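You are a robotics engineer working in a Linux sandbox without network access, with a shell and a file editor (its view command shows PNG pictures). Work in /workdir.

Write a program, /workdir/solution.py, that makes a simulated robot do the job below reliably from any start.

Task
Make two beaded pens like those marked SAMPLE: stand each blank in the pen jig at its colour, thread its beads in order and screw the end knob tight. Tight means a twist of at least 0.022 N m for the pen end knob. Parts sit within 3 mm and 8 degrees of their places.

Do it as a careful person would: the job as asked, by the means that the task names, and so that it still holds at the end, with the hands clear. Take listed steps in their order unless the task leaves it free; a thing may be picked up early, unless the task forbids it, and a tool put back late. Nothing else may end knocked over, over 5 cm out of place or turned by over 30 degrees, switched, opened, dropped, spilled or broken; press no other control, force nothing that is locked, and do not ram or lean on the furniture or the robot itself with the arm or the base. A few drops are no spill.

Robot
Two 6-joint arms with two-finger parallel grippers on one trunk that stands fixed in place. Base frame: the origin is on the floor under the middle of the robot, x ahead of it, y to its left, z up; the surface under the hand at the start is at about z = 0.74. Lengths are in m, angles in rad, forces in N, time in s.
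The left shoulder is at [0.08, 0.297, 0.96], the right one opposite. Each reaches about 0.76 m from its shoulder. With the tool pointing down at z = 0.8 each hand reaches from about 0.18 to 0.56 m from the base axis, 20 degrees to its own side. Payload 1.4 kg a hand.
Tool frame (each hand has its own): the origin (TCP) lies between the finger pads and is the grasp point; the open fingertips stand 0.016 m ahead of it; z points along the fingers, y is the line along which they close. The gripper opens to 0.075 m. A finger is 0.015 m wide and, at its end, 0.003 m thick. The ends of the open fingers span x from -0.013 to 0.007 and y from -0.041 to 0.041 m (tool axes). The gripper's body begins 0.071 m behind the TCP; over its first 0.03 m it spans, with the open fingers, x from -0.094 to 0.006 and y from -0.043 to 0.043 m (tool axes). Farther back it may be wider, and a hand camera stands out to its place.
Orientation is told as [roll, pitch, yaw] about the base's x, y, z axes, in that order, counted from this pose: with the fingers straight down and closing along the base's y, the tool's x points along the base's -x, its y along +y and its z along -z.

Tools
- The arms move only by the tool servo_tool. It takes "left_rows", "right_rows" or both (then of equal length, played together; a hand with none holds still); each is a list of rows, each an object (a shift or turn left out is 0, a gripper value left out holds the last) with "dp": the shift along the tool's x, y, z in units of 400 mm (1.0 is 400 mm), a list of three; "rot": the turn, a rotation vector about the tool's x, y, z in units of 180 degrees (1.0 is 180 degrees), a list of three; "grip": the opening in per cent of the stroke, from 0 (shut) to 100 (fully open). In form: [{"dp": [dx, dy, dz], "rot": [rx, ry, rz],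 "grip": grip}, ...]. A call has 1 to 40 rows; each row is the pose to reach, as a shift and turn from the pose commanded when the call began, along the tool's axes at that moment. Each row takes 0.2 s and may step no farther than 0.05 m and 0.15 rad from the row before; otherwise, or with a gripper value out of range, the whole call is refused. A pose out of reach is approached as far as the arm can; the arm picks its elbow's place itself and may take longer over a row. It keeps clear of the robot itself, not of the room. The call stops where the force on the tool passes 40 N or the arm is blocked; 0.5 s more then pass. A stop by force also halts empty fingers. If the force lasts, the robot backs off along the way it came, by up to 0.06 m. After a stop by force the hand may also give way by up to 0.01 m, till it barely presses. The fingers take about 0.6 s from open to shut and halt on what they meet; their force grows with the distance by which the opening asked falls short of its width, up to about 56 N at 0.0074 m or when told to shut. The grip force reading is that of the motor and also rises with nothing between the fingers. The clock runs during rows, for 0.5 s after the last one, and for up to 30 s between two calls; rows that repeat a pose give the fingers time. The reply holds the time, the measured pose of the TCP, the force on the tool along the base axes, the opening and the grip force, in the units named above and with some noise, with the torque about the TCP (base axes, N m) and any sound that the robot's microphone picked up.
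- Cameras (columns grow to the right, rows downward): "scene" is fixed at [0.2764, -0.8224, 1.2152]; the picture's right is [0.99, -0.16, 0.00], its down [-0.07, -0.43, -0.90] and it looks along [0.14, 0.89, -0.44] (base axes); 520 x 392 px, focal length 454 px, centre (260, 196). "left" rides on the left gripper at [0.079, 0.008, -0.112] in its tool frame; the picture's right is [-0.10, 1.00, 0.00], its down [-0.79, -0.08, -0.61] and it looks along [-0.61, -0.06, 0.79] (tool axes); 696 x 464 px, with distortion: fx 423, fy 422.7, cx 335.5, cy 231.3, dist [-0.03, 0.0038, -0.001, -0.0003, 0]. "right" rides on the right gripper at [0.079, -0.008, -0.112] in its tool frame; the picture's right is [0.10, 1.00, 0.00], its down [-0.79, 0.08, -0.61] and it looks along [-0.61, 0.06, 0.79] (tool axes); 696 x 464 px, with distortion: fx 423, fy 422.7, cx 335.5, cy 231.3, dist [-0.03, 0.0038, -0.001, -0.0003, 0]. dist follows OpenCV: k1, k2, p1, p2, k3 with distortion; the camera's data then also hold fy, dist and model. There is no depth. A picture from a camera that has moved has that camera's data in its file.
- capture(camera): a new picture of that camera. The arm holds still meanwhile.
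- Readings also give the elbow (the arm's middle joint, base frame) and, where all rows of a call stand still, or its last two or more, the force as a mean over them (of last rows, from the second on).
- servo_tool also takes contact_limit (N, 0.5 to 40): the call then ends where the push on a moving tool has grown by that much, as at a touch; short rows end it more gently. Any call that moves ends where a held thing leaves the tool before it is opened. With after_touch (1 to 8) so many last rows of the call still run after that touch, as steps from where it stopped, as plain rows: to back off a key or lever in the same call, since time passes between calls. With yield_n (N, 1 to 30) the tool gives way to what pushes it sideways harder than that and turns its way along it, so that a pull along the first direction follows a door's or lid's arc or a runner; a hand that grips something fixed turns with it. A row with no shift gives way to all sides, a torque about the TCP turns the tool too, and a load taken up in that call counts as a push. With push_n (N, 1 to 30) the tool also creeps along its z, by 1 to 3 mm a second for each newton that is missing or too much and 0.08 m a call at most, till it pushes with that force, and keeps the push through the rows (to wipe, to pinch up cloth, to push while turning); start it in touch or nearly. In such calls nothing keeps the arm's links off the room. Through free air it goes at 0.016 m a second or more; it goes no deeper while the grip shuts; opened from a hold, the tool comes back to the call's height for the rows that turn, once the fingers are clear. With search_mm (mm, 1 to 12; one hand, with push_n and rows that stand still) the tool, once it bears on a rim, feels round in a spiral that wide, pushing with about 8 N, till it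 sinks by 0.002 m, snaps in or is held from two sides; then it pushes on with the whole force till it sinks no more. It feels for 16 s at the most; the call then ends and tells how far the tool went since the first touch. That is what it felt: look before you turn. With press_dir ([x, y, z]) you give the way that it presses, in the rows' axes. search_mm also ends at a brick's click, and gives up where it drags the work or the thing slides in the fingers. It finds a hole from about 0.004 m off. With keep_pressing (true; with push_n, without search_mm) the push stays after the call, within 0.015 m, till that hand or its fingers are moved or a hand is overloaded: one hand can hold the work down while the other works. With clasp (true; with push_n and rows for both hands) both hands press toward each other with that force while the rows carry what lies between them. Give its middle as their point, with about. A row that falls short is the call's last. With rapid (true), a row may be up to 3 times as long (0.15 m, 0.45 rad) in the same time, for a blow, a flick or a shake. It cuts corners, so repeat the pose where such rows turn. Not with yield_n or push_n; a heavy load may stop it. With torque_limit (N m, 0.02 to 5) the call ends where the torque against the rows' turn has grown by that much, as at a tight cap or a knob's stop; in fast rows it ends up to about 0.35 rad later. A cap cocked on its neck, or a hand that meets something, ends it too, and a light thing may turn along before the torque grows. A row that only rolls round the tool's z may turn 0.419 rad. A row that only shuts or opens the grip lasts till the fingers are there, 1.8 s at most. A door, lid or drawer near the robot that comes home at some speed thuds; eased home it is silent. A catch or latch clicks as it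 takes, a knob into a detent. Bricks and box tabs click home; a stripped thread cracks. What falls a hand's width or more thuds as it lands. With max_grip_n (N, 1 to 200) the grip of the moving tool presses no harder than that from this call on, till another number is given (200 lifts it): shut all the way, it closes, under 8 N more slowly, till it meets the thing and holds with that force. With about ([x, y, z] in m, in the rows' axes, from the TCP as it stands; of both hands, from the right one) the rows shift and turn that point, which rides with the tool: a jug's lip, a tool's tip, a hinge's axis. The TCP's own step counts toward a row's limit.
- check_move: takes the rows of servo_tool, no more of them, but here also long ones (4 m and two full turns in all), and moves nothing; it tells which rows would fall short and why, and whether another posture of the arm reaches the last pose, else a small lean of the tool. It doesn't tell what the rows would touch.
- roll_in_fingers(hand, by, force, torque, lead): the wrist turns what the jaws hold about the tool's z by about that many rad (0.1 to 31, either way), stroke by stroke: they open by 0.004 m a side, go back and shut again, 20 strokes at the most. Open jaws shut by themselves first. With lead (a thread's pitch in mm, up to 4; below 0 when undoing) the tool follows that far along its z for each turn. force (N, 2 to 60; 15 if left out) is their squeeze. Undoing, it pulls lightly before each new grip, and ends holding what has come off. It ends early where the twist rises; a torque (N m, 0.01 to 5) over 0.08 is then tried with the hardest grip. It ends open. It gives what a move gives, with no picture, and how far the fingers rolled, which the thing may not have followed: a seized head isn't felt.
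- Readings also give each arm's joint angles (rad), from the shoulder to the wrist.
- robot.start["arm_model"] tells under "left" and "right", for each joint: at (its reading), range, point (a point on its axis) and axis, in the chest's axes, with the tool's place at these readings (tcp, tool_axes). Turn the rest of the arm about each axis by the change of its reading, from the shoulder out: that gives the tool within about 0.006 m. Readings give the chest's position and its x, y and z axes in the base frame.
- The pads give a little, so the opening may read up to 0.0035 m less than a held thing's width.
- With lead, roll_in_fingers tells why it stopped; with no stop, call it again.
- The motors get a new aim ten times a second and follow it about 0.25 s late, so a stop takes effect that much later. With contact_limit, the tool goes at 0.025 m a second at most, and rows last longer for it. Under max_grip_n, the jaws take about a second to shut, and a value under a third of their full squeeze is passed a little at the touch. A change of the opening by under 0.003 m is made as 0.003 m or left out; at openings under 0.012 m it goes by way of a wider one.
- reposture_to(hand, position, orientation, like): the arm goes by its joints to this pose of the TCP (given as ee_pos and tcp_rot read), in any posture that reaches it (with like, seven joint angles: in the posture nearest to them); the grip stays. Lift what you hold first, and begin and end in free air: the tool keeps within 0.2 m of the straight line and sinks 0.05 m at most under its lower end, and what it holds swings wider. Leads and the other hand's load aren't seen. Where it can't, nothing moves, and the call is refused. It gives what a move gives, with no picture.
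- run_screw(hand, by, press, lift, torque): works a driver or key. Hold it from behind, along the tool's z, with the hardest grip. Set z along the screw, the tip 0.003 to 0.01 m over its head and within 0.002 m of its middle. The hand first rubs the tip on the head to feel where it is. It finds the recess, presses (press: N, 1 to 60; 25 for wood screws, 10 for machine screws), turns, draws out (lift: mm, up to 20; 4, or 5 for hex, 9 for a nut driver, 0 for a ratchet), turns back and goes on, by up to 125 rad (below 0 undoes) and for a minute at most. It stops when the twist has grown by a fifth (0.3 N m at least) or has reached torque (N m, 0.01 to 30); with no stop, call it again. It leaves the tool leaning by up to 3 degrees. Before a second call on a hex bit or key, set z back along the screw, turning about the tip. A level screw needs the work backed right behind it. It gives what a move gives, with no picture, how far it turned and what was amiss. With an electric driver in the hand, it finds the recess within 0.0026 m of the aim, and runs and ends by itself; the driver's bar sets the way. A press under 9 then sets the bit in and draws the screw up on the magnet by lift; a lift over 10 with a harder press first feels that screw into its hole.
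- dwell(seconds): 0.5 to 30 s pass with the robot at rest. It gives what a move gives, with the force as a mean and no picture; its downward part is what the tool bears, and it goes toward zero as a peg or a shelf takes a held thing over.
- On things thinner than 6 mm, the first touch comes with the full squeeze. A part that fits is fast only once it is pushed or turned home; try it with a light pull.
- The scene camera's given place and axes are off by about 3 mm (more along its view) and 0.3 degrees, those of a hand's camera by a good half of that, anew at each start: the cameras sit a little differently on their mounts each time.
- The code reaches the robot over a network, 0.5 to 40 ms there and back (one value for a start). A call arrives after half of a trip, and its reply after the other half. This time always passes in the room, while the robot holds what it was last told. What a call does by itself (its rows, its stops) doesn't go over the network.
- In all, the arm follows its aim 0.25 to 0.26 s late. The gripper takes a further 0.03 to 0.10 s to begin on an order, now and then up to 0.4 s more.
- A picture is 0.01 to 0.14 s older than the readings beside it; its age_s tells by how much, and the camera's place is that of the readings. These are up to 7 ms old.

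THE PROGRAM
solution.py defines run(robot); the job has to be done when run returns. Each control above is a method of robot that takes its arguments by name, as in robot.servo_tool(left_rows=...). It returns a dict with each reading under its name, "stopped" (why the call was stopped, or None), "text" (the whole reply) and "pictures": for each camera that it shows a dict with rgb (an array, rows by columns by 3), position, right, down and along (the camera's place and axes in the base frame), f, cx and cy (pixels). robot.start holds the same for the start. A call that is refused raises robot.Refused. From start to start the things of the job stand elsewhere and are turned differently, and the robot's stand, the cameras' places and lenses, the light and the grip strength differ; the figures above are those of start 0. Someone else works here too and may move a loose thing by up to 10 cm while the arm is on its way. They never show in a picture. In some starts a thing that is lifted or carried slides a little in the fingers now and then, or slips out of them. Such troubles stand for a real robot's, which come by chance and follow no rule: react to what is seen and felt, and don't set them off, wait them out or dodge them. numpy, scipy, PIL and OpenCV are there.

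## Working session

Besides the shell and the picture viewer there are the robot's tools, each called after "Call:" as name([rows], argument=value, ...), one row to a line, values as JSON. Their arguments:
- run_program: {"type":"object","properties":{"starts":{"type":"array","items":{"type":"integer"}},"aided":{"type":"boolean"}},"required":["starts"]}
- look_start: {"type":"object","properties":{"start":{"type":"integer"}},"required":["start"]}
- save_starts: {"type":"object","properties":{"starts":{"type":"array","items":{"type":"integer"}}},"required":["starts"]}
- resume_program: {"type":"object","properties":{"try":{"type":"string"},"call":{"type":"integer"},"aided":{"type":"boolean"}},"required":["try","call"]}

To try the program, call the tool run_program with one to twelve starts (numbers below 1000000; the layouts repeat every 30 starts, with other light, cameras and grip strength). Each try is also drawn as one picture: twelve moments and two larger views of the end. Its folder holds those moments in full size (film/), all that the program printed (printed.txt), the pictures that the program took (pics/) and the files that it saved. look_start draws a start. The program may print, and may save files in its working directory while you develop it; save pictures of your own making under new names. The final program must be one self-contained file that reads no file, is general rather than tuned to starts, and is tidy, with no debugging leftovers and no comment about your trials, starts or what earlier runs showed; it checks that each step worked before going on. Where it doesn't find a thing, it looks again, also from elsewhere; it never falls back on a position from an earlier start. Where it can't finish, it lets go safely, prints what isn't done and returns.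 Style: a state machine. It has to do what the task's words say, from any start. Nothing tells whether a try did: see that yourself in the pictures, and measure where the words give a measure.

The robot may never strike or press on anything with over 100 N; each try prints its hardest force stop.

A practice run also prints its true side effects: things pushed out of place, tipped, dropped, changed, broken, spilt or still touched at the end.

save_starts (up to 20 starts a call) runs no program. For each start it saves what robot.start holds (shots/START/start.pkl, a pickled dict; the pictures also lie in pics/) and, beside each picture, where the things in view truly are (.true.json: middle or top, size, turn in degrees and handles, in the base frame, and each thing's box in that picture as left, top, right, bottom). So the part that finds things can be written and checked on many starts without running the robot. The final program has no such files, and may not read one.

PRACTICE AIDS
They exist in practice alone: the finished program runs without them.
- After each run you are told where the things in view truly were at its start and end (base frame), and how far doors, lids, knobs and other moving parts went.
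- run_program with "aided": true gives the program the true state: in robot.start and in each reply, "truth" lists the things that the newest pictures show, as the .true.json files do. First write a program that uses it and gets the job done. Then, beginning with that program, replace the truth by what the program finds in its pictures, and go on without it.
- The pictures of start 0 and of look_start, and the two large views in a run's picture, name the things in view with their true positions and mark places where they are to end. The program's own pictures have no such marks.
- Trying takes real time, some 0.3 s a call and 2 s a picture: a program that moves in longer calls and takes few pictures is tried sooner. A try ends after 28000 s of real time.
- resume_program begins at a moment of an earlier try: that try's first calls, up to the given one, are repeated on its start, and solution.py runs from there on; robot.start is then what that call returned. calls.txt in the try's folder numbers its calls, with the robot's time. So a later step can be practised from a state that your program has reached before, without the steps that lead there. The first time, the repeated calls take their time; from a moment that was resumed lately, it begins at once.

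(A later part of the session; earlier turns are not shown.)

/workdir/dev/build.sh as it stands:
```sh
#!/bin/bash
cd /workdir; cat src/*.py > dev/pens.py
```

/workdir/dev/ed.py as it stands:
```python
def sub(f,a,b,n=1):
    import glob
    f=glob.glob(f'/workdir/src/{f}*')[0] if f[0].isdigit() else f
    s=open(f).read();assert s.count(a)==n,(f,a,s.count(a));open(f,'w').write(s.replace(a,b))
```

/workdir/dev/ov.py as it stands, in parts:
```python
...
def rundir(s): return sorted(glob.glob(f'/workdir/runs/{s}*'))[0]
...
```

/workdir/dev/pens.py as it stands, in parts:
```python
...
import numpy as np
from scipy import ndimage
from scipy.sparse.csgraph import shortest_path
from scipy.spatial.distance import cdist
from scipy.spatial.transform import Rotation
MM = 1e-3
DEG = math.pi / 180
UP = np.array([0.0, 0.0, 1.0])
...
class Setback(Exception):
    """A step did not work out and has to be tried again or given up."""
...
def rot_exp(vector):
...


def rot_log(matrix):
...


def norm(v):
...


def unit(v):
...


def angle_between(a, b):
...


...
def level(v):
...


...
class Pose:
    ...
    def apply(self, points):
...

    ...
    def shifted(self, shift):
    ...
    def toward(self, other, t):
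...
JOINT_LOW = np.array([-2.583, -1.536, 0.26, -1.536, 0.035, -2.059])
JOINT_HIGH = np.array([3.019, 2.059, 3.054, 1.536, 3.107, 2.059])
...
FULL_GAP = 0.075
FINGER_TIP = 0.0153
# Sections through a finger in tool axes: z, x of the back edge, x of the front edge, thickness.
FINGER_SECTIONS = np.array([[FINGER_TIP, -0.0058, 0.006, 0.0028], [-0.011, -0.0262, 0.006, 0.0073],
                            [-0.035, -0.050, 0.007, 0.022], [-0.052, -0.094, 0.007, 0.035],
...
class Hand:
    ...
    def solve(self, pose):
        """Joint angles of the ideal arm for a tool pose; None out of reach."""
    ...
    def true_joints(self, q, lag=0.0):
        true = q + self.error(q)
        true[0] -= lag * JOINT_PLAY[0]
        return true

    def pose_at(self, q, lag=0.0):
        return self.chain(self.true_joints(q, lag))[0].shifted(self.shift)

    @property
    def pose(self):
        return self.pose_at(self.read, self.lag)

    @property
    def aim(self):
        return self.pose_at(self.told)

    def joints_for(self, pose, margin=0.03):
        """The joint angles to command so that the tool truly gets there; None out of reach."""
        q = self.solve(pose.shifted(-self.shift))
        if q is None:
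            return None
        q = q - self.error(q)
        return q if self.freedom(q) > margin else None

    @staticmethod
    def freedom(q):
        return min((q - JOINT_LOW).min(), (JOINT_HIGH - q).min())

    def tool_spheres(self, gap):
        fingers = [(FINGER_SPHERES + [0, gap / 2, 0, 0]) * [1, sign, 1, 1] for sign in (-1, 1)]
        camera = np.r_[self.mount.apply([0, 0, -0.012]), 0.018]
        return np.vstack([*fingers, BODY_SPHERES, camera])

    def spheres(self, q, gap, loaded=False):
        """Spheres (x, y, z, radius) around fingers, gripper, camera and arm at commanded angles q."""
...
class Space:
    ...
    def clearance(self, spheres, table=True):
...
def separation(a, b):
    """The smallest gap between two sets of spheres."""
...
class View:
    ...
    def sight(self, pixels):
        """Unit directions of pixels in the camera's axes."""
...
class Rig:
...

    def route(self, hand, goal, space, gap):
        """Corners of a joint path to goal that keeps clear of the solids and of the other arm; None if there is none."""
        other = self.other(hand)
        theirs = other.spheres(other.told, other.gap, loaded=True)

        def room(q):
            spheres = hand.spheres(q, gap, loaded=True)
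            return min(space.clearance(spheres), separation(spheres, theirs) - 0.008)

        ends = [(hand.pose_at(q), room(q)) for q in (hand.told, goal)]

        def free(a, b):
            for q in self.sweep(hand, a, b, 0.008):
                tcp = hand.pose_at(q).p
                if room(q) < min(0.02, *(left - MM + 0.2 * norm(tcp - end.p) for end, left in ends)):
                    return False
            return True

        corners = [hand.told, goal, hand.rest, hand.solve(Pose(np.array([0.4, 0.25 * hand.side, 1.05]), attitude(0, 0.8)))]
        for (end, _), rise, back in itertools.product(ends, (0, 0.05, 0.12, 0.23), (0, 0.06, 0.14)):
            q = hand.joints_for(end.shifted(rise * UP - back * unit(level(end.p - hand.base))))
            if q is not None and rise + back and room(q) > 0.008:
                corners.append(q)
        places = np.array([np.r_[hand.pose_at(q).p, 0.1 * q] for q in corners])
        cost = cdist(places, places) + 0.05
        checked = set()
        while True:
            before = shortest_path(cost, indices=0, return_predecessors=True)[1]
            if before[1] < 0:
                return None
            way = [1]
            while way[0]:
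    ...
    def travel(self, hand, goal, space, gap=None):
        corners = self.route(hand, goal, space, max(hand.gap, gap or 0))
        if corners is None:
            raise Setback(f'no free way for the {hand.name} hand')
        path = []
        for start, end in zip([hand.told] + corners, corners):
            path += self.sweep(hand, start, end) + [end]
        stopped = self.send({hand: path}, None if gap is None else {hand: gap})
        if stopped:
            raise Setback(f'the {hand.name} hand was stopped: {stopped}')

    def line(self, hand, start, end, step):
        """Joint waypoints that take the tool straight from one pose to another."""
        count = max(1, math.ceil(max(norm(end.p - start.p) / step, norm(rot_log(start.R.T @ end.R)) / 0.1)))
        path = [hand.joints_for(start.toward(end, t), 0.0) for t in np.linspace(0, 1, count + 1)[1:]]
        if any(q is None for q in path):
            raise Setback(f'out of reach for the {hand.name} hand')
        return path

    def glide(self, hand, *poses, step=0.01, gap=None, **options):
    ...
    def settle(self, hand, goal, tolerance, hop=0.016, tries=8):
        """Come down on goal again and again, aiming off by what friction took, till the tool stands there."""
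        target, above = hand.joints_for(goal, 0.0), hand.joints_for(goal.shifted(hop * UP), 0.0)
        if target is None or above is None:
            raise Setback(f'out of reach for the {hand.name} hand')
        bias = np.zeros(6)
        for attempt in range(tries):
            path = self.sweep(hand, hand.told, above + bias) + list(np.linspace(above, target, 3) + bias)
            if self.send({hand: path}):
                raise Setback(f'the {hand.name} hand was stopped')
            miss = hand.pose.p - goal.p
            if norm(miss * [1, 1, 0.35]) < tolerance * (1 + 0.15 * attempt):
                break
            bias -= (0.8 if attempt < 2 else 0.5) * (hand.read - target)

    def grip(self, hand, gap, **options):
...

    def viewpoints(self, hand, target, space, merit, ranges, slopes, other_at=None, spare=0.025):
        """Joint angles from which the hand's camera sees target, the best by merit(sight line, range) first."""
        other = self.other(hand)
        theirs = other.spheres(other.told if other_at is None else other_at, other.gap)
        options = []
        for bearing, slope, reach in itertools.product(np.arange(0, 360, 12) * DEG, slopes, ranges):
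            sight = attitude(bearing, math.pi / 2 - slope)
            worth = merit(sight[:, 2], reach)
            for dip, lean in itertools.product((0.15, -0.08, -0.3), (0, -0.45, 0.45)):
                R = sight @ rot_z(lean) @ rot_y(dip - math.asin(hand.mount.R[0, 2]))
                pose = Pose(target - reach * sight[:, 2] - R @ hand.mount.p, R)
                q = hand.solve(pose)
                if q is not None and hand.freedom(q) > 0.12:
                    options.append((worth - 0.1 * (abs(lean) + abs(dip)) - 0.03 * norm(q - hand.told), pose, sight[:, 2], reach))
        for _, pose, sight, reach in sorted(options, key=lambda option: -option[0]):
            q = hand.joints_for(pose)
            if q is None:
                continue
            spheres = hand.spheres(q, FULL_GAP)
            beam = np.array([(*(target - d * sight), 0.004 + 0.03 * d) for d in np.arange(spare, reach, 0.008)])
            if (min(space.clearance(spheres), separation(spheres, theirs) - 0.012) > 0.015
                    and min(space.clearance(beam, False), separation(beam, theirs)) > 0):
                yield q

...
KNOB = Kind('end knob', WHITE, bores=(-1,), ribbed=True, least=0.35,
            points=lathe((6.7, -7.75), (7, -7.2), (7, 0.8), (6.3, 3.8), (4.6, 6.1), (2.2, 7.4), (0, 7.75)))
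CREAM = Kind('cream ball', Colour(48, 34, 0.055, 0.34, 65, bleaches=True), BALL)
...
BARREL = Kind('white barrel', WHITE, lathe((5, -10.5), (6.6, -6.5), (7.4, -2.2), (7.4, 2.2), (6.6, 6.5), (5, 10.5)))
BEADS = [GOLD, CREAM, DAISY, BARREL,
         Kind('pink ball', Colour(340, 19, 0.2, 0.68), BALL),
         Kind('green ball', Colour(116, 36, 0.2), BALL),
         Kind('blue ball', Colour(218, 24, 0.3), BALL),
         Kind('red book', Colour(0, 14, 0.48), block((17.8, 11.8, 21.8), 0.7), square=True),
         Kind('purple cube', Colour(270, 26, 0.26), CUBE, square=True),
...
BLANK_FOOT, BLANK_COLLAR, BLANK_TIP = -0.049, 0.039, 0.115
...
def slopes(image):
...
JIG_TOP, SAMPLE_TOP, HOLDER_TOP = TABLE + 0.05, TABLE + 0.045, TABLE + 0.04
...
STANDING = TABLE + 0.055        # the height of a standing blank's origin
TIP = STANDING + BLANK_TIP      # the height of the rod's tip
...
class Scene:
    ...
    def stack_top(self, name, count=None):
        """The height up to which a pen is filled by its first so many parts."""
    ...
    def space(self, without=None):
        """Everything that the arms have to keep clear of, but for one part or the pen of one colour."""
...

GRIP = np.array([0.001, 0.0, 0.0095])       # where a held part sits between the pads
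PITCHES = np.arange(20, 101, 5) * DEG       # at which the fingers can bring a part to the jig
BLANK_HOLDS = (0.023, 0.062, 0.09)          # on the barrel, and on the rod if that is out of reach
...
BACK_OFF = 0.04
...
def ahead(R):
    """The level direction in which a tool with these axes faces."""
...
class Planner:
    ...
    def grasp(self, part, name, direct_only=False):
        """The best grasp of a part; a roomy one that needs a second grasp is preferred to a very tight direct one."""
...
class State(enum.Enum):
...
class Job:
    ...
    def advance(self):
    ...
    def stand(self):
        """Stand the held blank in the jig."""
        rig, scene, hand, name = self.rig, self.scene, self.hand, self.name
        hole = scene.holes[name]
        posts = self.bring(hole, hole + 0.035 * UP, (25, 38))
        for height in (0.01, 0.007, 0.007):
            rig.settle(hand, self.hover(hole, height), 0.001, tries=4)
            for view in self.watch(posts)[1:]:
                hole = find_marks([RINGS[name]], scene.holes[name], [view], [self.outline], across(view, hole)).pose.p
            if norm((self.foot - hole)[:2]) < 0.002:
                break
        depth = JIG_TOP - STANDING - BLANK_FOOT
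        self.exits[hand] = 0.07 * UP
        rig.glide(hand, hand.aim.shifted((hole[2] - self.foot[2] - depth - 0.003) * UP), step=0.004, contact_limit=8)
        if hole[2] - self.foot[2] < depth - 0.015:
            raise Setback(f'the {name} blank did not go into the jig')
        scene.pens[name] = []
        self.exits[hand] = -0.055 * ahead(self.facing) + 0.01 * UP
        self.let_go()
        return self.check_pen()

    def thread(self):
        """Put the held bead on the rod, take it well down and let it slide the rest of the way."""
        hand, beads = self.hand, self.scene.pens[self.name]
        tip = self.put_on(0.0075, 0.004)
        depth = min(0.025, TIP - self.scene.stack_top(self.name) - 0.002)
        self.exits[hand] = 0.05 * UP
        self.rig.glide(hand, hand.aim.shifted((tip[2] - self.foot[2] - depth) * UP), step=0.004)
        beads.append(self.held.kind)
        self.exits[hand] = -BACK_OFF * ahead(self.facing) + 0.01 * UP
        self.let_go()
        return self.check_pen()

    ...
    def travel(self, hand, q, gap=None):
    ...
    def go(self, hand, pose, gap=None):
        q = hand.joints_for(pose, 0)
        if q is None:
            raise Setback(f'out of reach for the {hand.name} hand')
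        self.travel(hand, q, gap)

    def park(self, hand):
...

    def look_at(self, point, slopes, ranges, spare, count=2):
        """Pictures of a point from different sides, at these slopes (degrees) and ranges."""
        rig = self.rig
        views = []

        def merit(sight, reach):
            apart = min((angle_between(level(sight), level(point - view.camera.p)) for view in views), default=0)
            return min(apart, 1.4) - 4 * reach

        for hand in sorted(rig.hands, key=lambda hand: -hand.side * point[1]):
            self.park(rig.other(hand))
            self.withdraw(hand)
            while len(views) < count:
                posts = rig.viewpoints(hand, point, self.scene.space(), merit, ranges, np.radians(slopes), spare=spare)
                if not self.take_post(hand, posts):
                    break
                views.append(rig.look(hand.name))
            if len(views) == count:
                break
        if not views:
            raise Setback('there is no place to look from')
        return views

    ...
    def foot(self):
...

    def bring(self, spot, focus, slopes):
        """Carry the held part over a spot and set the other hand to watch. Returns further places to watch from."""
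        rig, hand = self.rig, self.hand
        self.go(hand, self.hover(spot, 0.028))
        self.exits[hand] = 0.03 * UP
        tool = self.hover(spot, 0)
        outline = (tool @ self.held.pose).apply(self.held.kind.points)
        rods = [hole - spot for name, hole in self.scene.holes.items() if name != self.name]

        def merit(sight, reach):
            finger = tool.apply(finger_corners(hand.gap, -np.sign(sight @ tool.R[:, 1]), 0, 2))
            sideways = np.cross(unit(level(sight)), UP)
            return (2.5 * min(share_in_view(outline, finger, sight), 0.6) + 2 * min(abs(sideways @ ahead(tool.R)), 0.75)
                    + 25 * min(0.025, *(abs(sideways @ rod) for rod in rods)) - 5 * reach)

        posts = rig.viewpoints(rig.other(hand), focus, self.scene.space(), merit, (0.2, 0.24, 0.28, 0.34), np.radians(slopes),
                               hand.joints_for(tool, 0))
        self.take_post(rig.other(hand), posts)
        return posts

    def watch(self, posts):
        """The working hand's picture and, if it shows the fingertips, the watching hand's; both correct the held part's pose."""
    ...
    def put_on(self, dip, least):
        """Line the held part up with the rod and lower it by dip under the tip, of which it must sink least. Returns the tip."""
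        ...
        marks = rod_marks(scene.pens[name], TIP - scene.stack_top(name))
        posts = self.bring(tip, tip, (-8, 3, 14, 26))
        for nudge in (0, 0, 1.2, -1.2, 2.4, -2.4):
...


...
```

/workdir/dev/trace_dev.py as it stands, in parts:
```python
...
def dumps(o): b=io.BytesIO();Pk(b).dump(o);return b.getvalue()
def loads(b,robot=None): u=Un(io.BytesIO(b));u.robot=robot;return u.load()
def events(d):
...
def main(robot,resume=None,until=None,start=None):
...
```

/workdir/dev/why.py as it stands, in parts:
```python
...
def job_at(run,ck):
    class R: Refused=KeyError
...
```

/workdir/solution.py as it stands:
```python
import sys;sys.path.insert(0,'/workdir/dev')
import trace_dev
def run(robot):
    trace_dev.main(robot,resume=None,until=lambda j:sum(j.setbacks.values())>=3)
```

View /workdir/tmp/a.png

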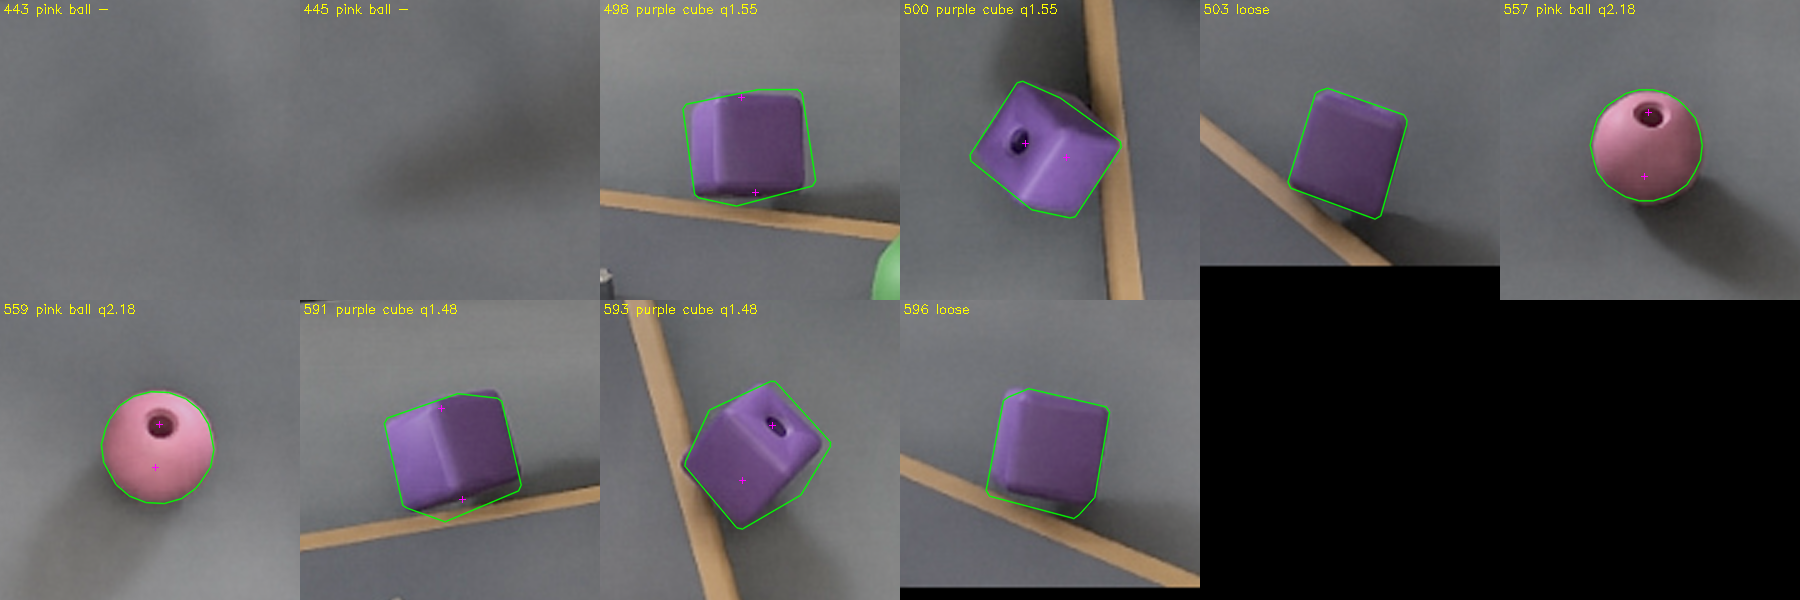

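```bash
cd /workdir && grep -n "least_squares\|^def \|^[A-Z_]* =" src/40_calib.py; python - <<'E'
import sys;sys.path.insert(0,'dev')
from ed import sub
sub('00','from scipy import ndimage\n','from scipy import ndimage\nfrom scipy.optimize import least_squares\n')
sub('70','''GRIP = np.array([0.001, 0.0, 0.0095])       # where a held part sits between the pads
''','')
sub('20','''FINGER_TIP = 0.0153
''','''FINGER_TIP = 0.0153
GRIP = np.array([0.001, 0.0, 0.0095])       # where a held part sits between the pads
''')
sub('20','''    @staticmethod
    def freedom(q):''','''    def reach(self, pose):
        """Like joints_for, but at the end of a joint's range the tool may lean a little about its grip."""
        q = self.joints_for(pose, 0.015)
        if q is not None:
            return q

        def miss(q):
            tool = self.pose_at(q)
            return np.r_[(tool.apply(GRIP) - pose.apply(GRIP)) / (0.3 * MM), rot_log(tool.R.T @ pose.R) / (8 * DEG)]

        bounds = JOINT_LOW + 0.015, JOINT_HIGH - 0.015
        guess = self.solve(pose)
        fit = least_squares(miss, np.clip(self.told if guess is None else guess, *bounds), bounds=bounds, max_nfev=60)
        if norm(fit.fun) > 1:
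            raise Setback(f'out of reach for the {self.name} hand')
        return fit.x

    @staticmethod
    def freedom(q):''')
sub('30','''        path = [hand.joints_for(start.toward(end, t), 0.0) for t in np.linspace(0, 1, count + 1)[1:]]
        if any(q is None for q in path):
            raise Setback(f'out of reach for the {hand.name} hand')
        return path
''','''        return [hand.reach(start.toward(end, t)) for t in np.linspace(0, 1, count + 1)[1:]]
''')
sub('30','''        target, above = hand.joints_for(goal, 0.0), hand.joints_for(goal.shifted(hop * UP), 0.0)
        if target is None or above is None:
            raise Setback(f'out of reach for the {hand.name} hand')
''','''        target, above = hand.reach(goal), hand.reach(goal.shifted(hop * UP))
''')
sub('30','''            miss = hand.pose.p - goal.p
''','''            miss = hand.pose.apply(GRIP) - goal.apply(GRIP)
''')
sub('80','''        q = hand.joints_for(pose, 0)
        if q is None:
            raise Setback(f'out of reach for the {hand.name} hand')
        self.travel(hand, q, gap)
''','''        self.travel(hand, hand.reach(pose), gap)
''')
# routes
sub('30','''    def route(self, hand, goal, space, gap):
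        """Corners of a joint path to goal that keeps clear of the solids and of the other arm; None if there is none."""
''','''    def route(self, hand, goal, space, gap, detours=0):
        """Corners of a joint path to goal that keeps clear of the solids and of the other arm; None if there is none.

        With detours, so many random poses near both ends are tried as well, and the way may be narrower."""
''')
sub('30','''if room(q) < min(0.02, *(left - MM + 0.2 * norm(tcp - end.p) for end, left in ends)):''',
 '''if room(q) < min(margin, *(left - MM + 10 * margin * norm(tcp - end.p) for end, left in ends)):''')
sub('30','''        ends = [(hand.pose_at(q), room(q)) for q in (hand.told, goal)]
''','''        ends = [(hand.pose_at(q), room(q)) for q in (hand.told, goal)]
        margin = 0.012 if detours else 0.02
''')
sub('30','''        for (end, _), rise, back in itertools.product(ends, (0, 0.05, 0.12, 0.23), (0, 0.06, 0.14)):
            q = hand.joints_for(end.shifted(rise * UP - back * unit(level(end.p - hand.base))))
            if q is not None and rise + back and room(q) > 0.008:
                corners.append(q)
''','''        poses = [end.shifted(rise * UP - back * unit(level(end.p - hand.base)))
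                 for (end, _), rise, back in itertools.product(ends, (0, 0.05, 0.12, 0.23), (0, 0.06, 0.14)) if rise + back]
        poses += [Pose(end.p + 0.06 * noise[:3] + 0.03 * UP, end.R @ rot_exp(0.15 * noise[3:]))
                  for end, _ in ends for noise in np.random.default_rng(0).normal(size=(detours, 6))]
        corners += [q for q in map(hand.joints_for, poses) if q is not None and room(q) > 0.008]
''')
sub('30','''        corners = self.route(hand, goal, space, max(hand.gap, gap or 0))
''','''        widest = max(hand.gap, gap or 0)
        corners = self.route(hand, goal, space, widest) or self.route(hand, goal, space, widest, 60)
''')
sub('30','''    def viewpoints(self, hand, target, space, merit, ranges, slopes, other_at=None, spare=0.025):
        """Joint angles from which the hand's camera sees target, the best by merit(sight line, range) first."""
        other = self.other(hand)
        theirs = other.spheres(other.told if other_at is None else other_at, other.gap)
''','''    def viewpoints(self, hand, target, space, merit, ranges, slopes, other_at=(), spare=0.025):
        """Joint angles from which the hand's camera sees target, the best by merit(sight line, range) first.

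        They leave room for the other hand at all the poses other_at, and look past it at the first of these."""
        other = self.other(hand)
        theirs = [other.spheres(q, other.gap) for q in map(other.reach, other_at)] or [other.spheres(other.told, other.gap)]
''')
sub('30','''            if (min(space.clearance(spheres), separation(spheres, theirs) - 0.012) > 0.015
                    and min(space.clearance(beam, False), separation(beam, theirs)) > 0):''','''            if (space.clearance(spheres) > 0.015 and min(space.clearance(beam, False), separation(beam, theirs[0])) > 0
                    and all(separation(spheres, each) > 0.025 for each in theirs)):''')
sub('80','''        posts = rig.viewpoints(rig.other(hand), focus, self.scene.space(), merit, (0.2, 0.24, 0.28, 0.34), np.radians(slopes),
                               hand.joints_for(tool, 0))
''','''        work = [tool.shifted(rise * UP - back * ahead(tool.R))
                for rise, back in ((0, 0), (0.028, 0), (-depth, 0), (0.01 - depth, BACK_OFF))]
        posts = rig.viewpoints(rig.other(hand), focus, self.scene.space(), merit, (0.2, 0.24, 0.28, 0.34), np.radians(slopes), work)
''')
sub('80','''    def bring(self, spot, focus, slopes):
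        """Carry the held part over a spot and set the other hand to watch. Returns further places to watch from."""''','''    def bring(self, spot, depth, focus, slopes):
        """Carry the held part over a spot and set the other hand to watch it go down by depth. Returns further posts."""''')
sub('80','''        posts = self.bring(hole, hole + 0.035 * UP, (25, 38))
''','''        depth = JIG_TOP - STANDING - BLANK_FOOT
        posts = self.bring(hole, depth, hole + 0.035 * UP, (25, 38))
''')
sub('80','''        depth = JIG_TOP - STANDING - BLANK_FOOT
        self.exits[hand] = 0.07 * UP''','''        self.exits[hand] = 0.07 * UP''')
sub('80','''        self.exits[hand] = -0.055 * ahead(self.facing) + 0.01 * UP
''','''        self.exits[hand] = -BACK_OFF * ahead(self.facing) + 0.01 * UP
''')
sub('80','''        posts = self.bring(tip, tip, (-8, 3, 14, 26))''','''        posts = self.bring(tip, self.descent, tip, (-8, 3, 14, 26))''')
sub('80','''        depth = min(0.025, TIP - self.scene.stack_top(self.name) - 0.002)
''','')
sub('80','''(tip[2] - self.foot[2] - depth) * UP), step=0.004)''','''(tip[2] - self.foot[2] - self.descent) * UP), step=0.004)''')
sub('80','''    @property
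    def outline(self):''','''    @property
    def descent(self):
        """How far the hand takes a part down the rod."""
        return min(0.025, TIP - self.scene.stack_top(self.name) - 0.002)

    @property
    def outline(self):''')
sub('80','''    def look_at(self, point, slopes, ranges, spare, count=2):
        """Pictures of a point from different sides, at these slopes (degrees) and ranges."""
        rig = self.rig
        views = []

        def merit(sight, reach):
            apart = min((angle_between(level(sight), level(point - view.camera.p)) for view in views), default=0)
            return min(apart, 1.4) - 4 * reach
''','''    def look_at(self, point, slopes, ranges, spare, count=2, views=()):
        """Pictures of a point from different sides, at these slopes (degrees) and ranges; the first of each is best."""
        rig = self.rig
        views = list(views)

        def merit(sight, reach):
            apart = min((angle_between(level(sight), level(point - view.camera.p)) for view in views), default=0)
            return min(apart, 1.4) - 4 * reach - 0.8 * abs(math.asin(-sight[2]) - slopes[0] * DEG)
''')
E
cat > dev/collect2.py <<'E'
import sys;sys.path.insert(0,'/workdir/dev')
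import trace_dev
from trace_dev import *
def start(job):
    job.advance();out=[]
    truth={}
    for c,st,name,b,r in events('.'):
        if name=='find_loose':
            for v in loads(b)[0][1]:
                for t in v.truth: truth[t['name']]=t
    for n,t in truth.items():
        kind=next((k for k in BEADS+[KNOB] if ('knob' if k is KNOB else k.name) in n),None)
        if kind is None or t['centre'][2]>.78 or 'blue' in n or 'orange' in n: continue
        if not(kind in (KNOB,BARREL,CREAM) or 8<t['tilt']<172): continue
        g=min(job.scene.parts,key=lambda p:norm(p.pose.p-t['centre']))
        print('PART',n,t['tilt'],'guess',g.kind.name,(g.pose.p-t['centre'])*1e3,'q%.2f'%g.quality)
        p=g.pose.p if norm(g.pose.p-t['centre'])<.01 else np.array(t['centre'])
        try:
            vs=job.look_at(p,(35,50,65),(.17,.2,.24),.025,4)
            open(f'part_{len(out)}.pkl','wb').write(dumps((job.scene,kind,p,vs,t)));out.append(n)
        except Setback as e: print(e)
    job.state=State.DONE
def run(robot): trace_dev.main(robot,start=start)
E
sh dev/build.sh; echo "import sys;sys.path.insert(0,'/workdir/dev')
from collect2 import run" > solution.py; python -c "import solution"; python - <<'E'
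import sys;sys.path.insert(0,'/workdir/dev')
from why import *
j=job_at('025_start1','744_recover')
g=j.planner.grasp(j.part,j.name);h=g.hand;pose=g.pose.shifted(j.part.pose.p+.05*UP)
for d in (0,60):
  t=time.time();r=j.rig.route(h,h.reach(pose),j.scene.space(),.075,d);print(d,r and len(r),time.time()-t)
j=job_at('025_start0','153_inspect');h=j.rig.left
for d in (0,60):
  t=time.time();r=j.rig.route(h,h.rest,j.scene.space(),.075,d);print(d,r and len(r),time.time()-t)
for c,st,name,b,r in events(rundir('025_start2')):
    if name=='follow_loose' and c==503: print(loads(b)[0][1][0].truth[0])
E
```

```text
4:SURVEY = [(0.27, 0.37, 0.92, 10, -22, 0), (0.41, 0.40, 0.93, 15, -8, 0), (0.50, 0.36, 1.00, -10, 12, 8),
9:ARM_SPREAD = np.r_[np.array([0.45, 0.4, 0.4, 2.5, 1.5, 3.0]) * DEG, [1.0 * MM] * 3]    # joint offsets and shift
12:def sample(image, pixels):
21:def fit_gain(hand, views):
26:def fit_mount(hand, views):
52:def match_views(views):
74:def fit_offsets(hands, views):
123:def calibrate(hands, views):
0 None 1.3406572341918945
60 2 1.9836862087249756
0 None 0.13460087776184082
60 2 0.3283109664916992
{'name': 'cream ball bead', 'centre': [0.5, -0.053, 0.842], 'size': [0.018, 0.018, 0.016], 'yaw': 64.0, 'tilt': 2, 'foot_top_z': [0.833, 0.85]}
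```

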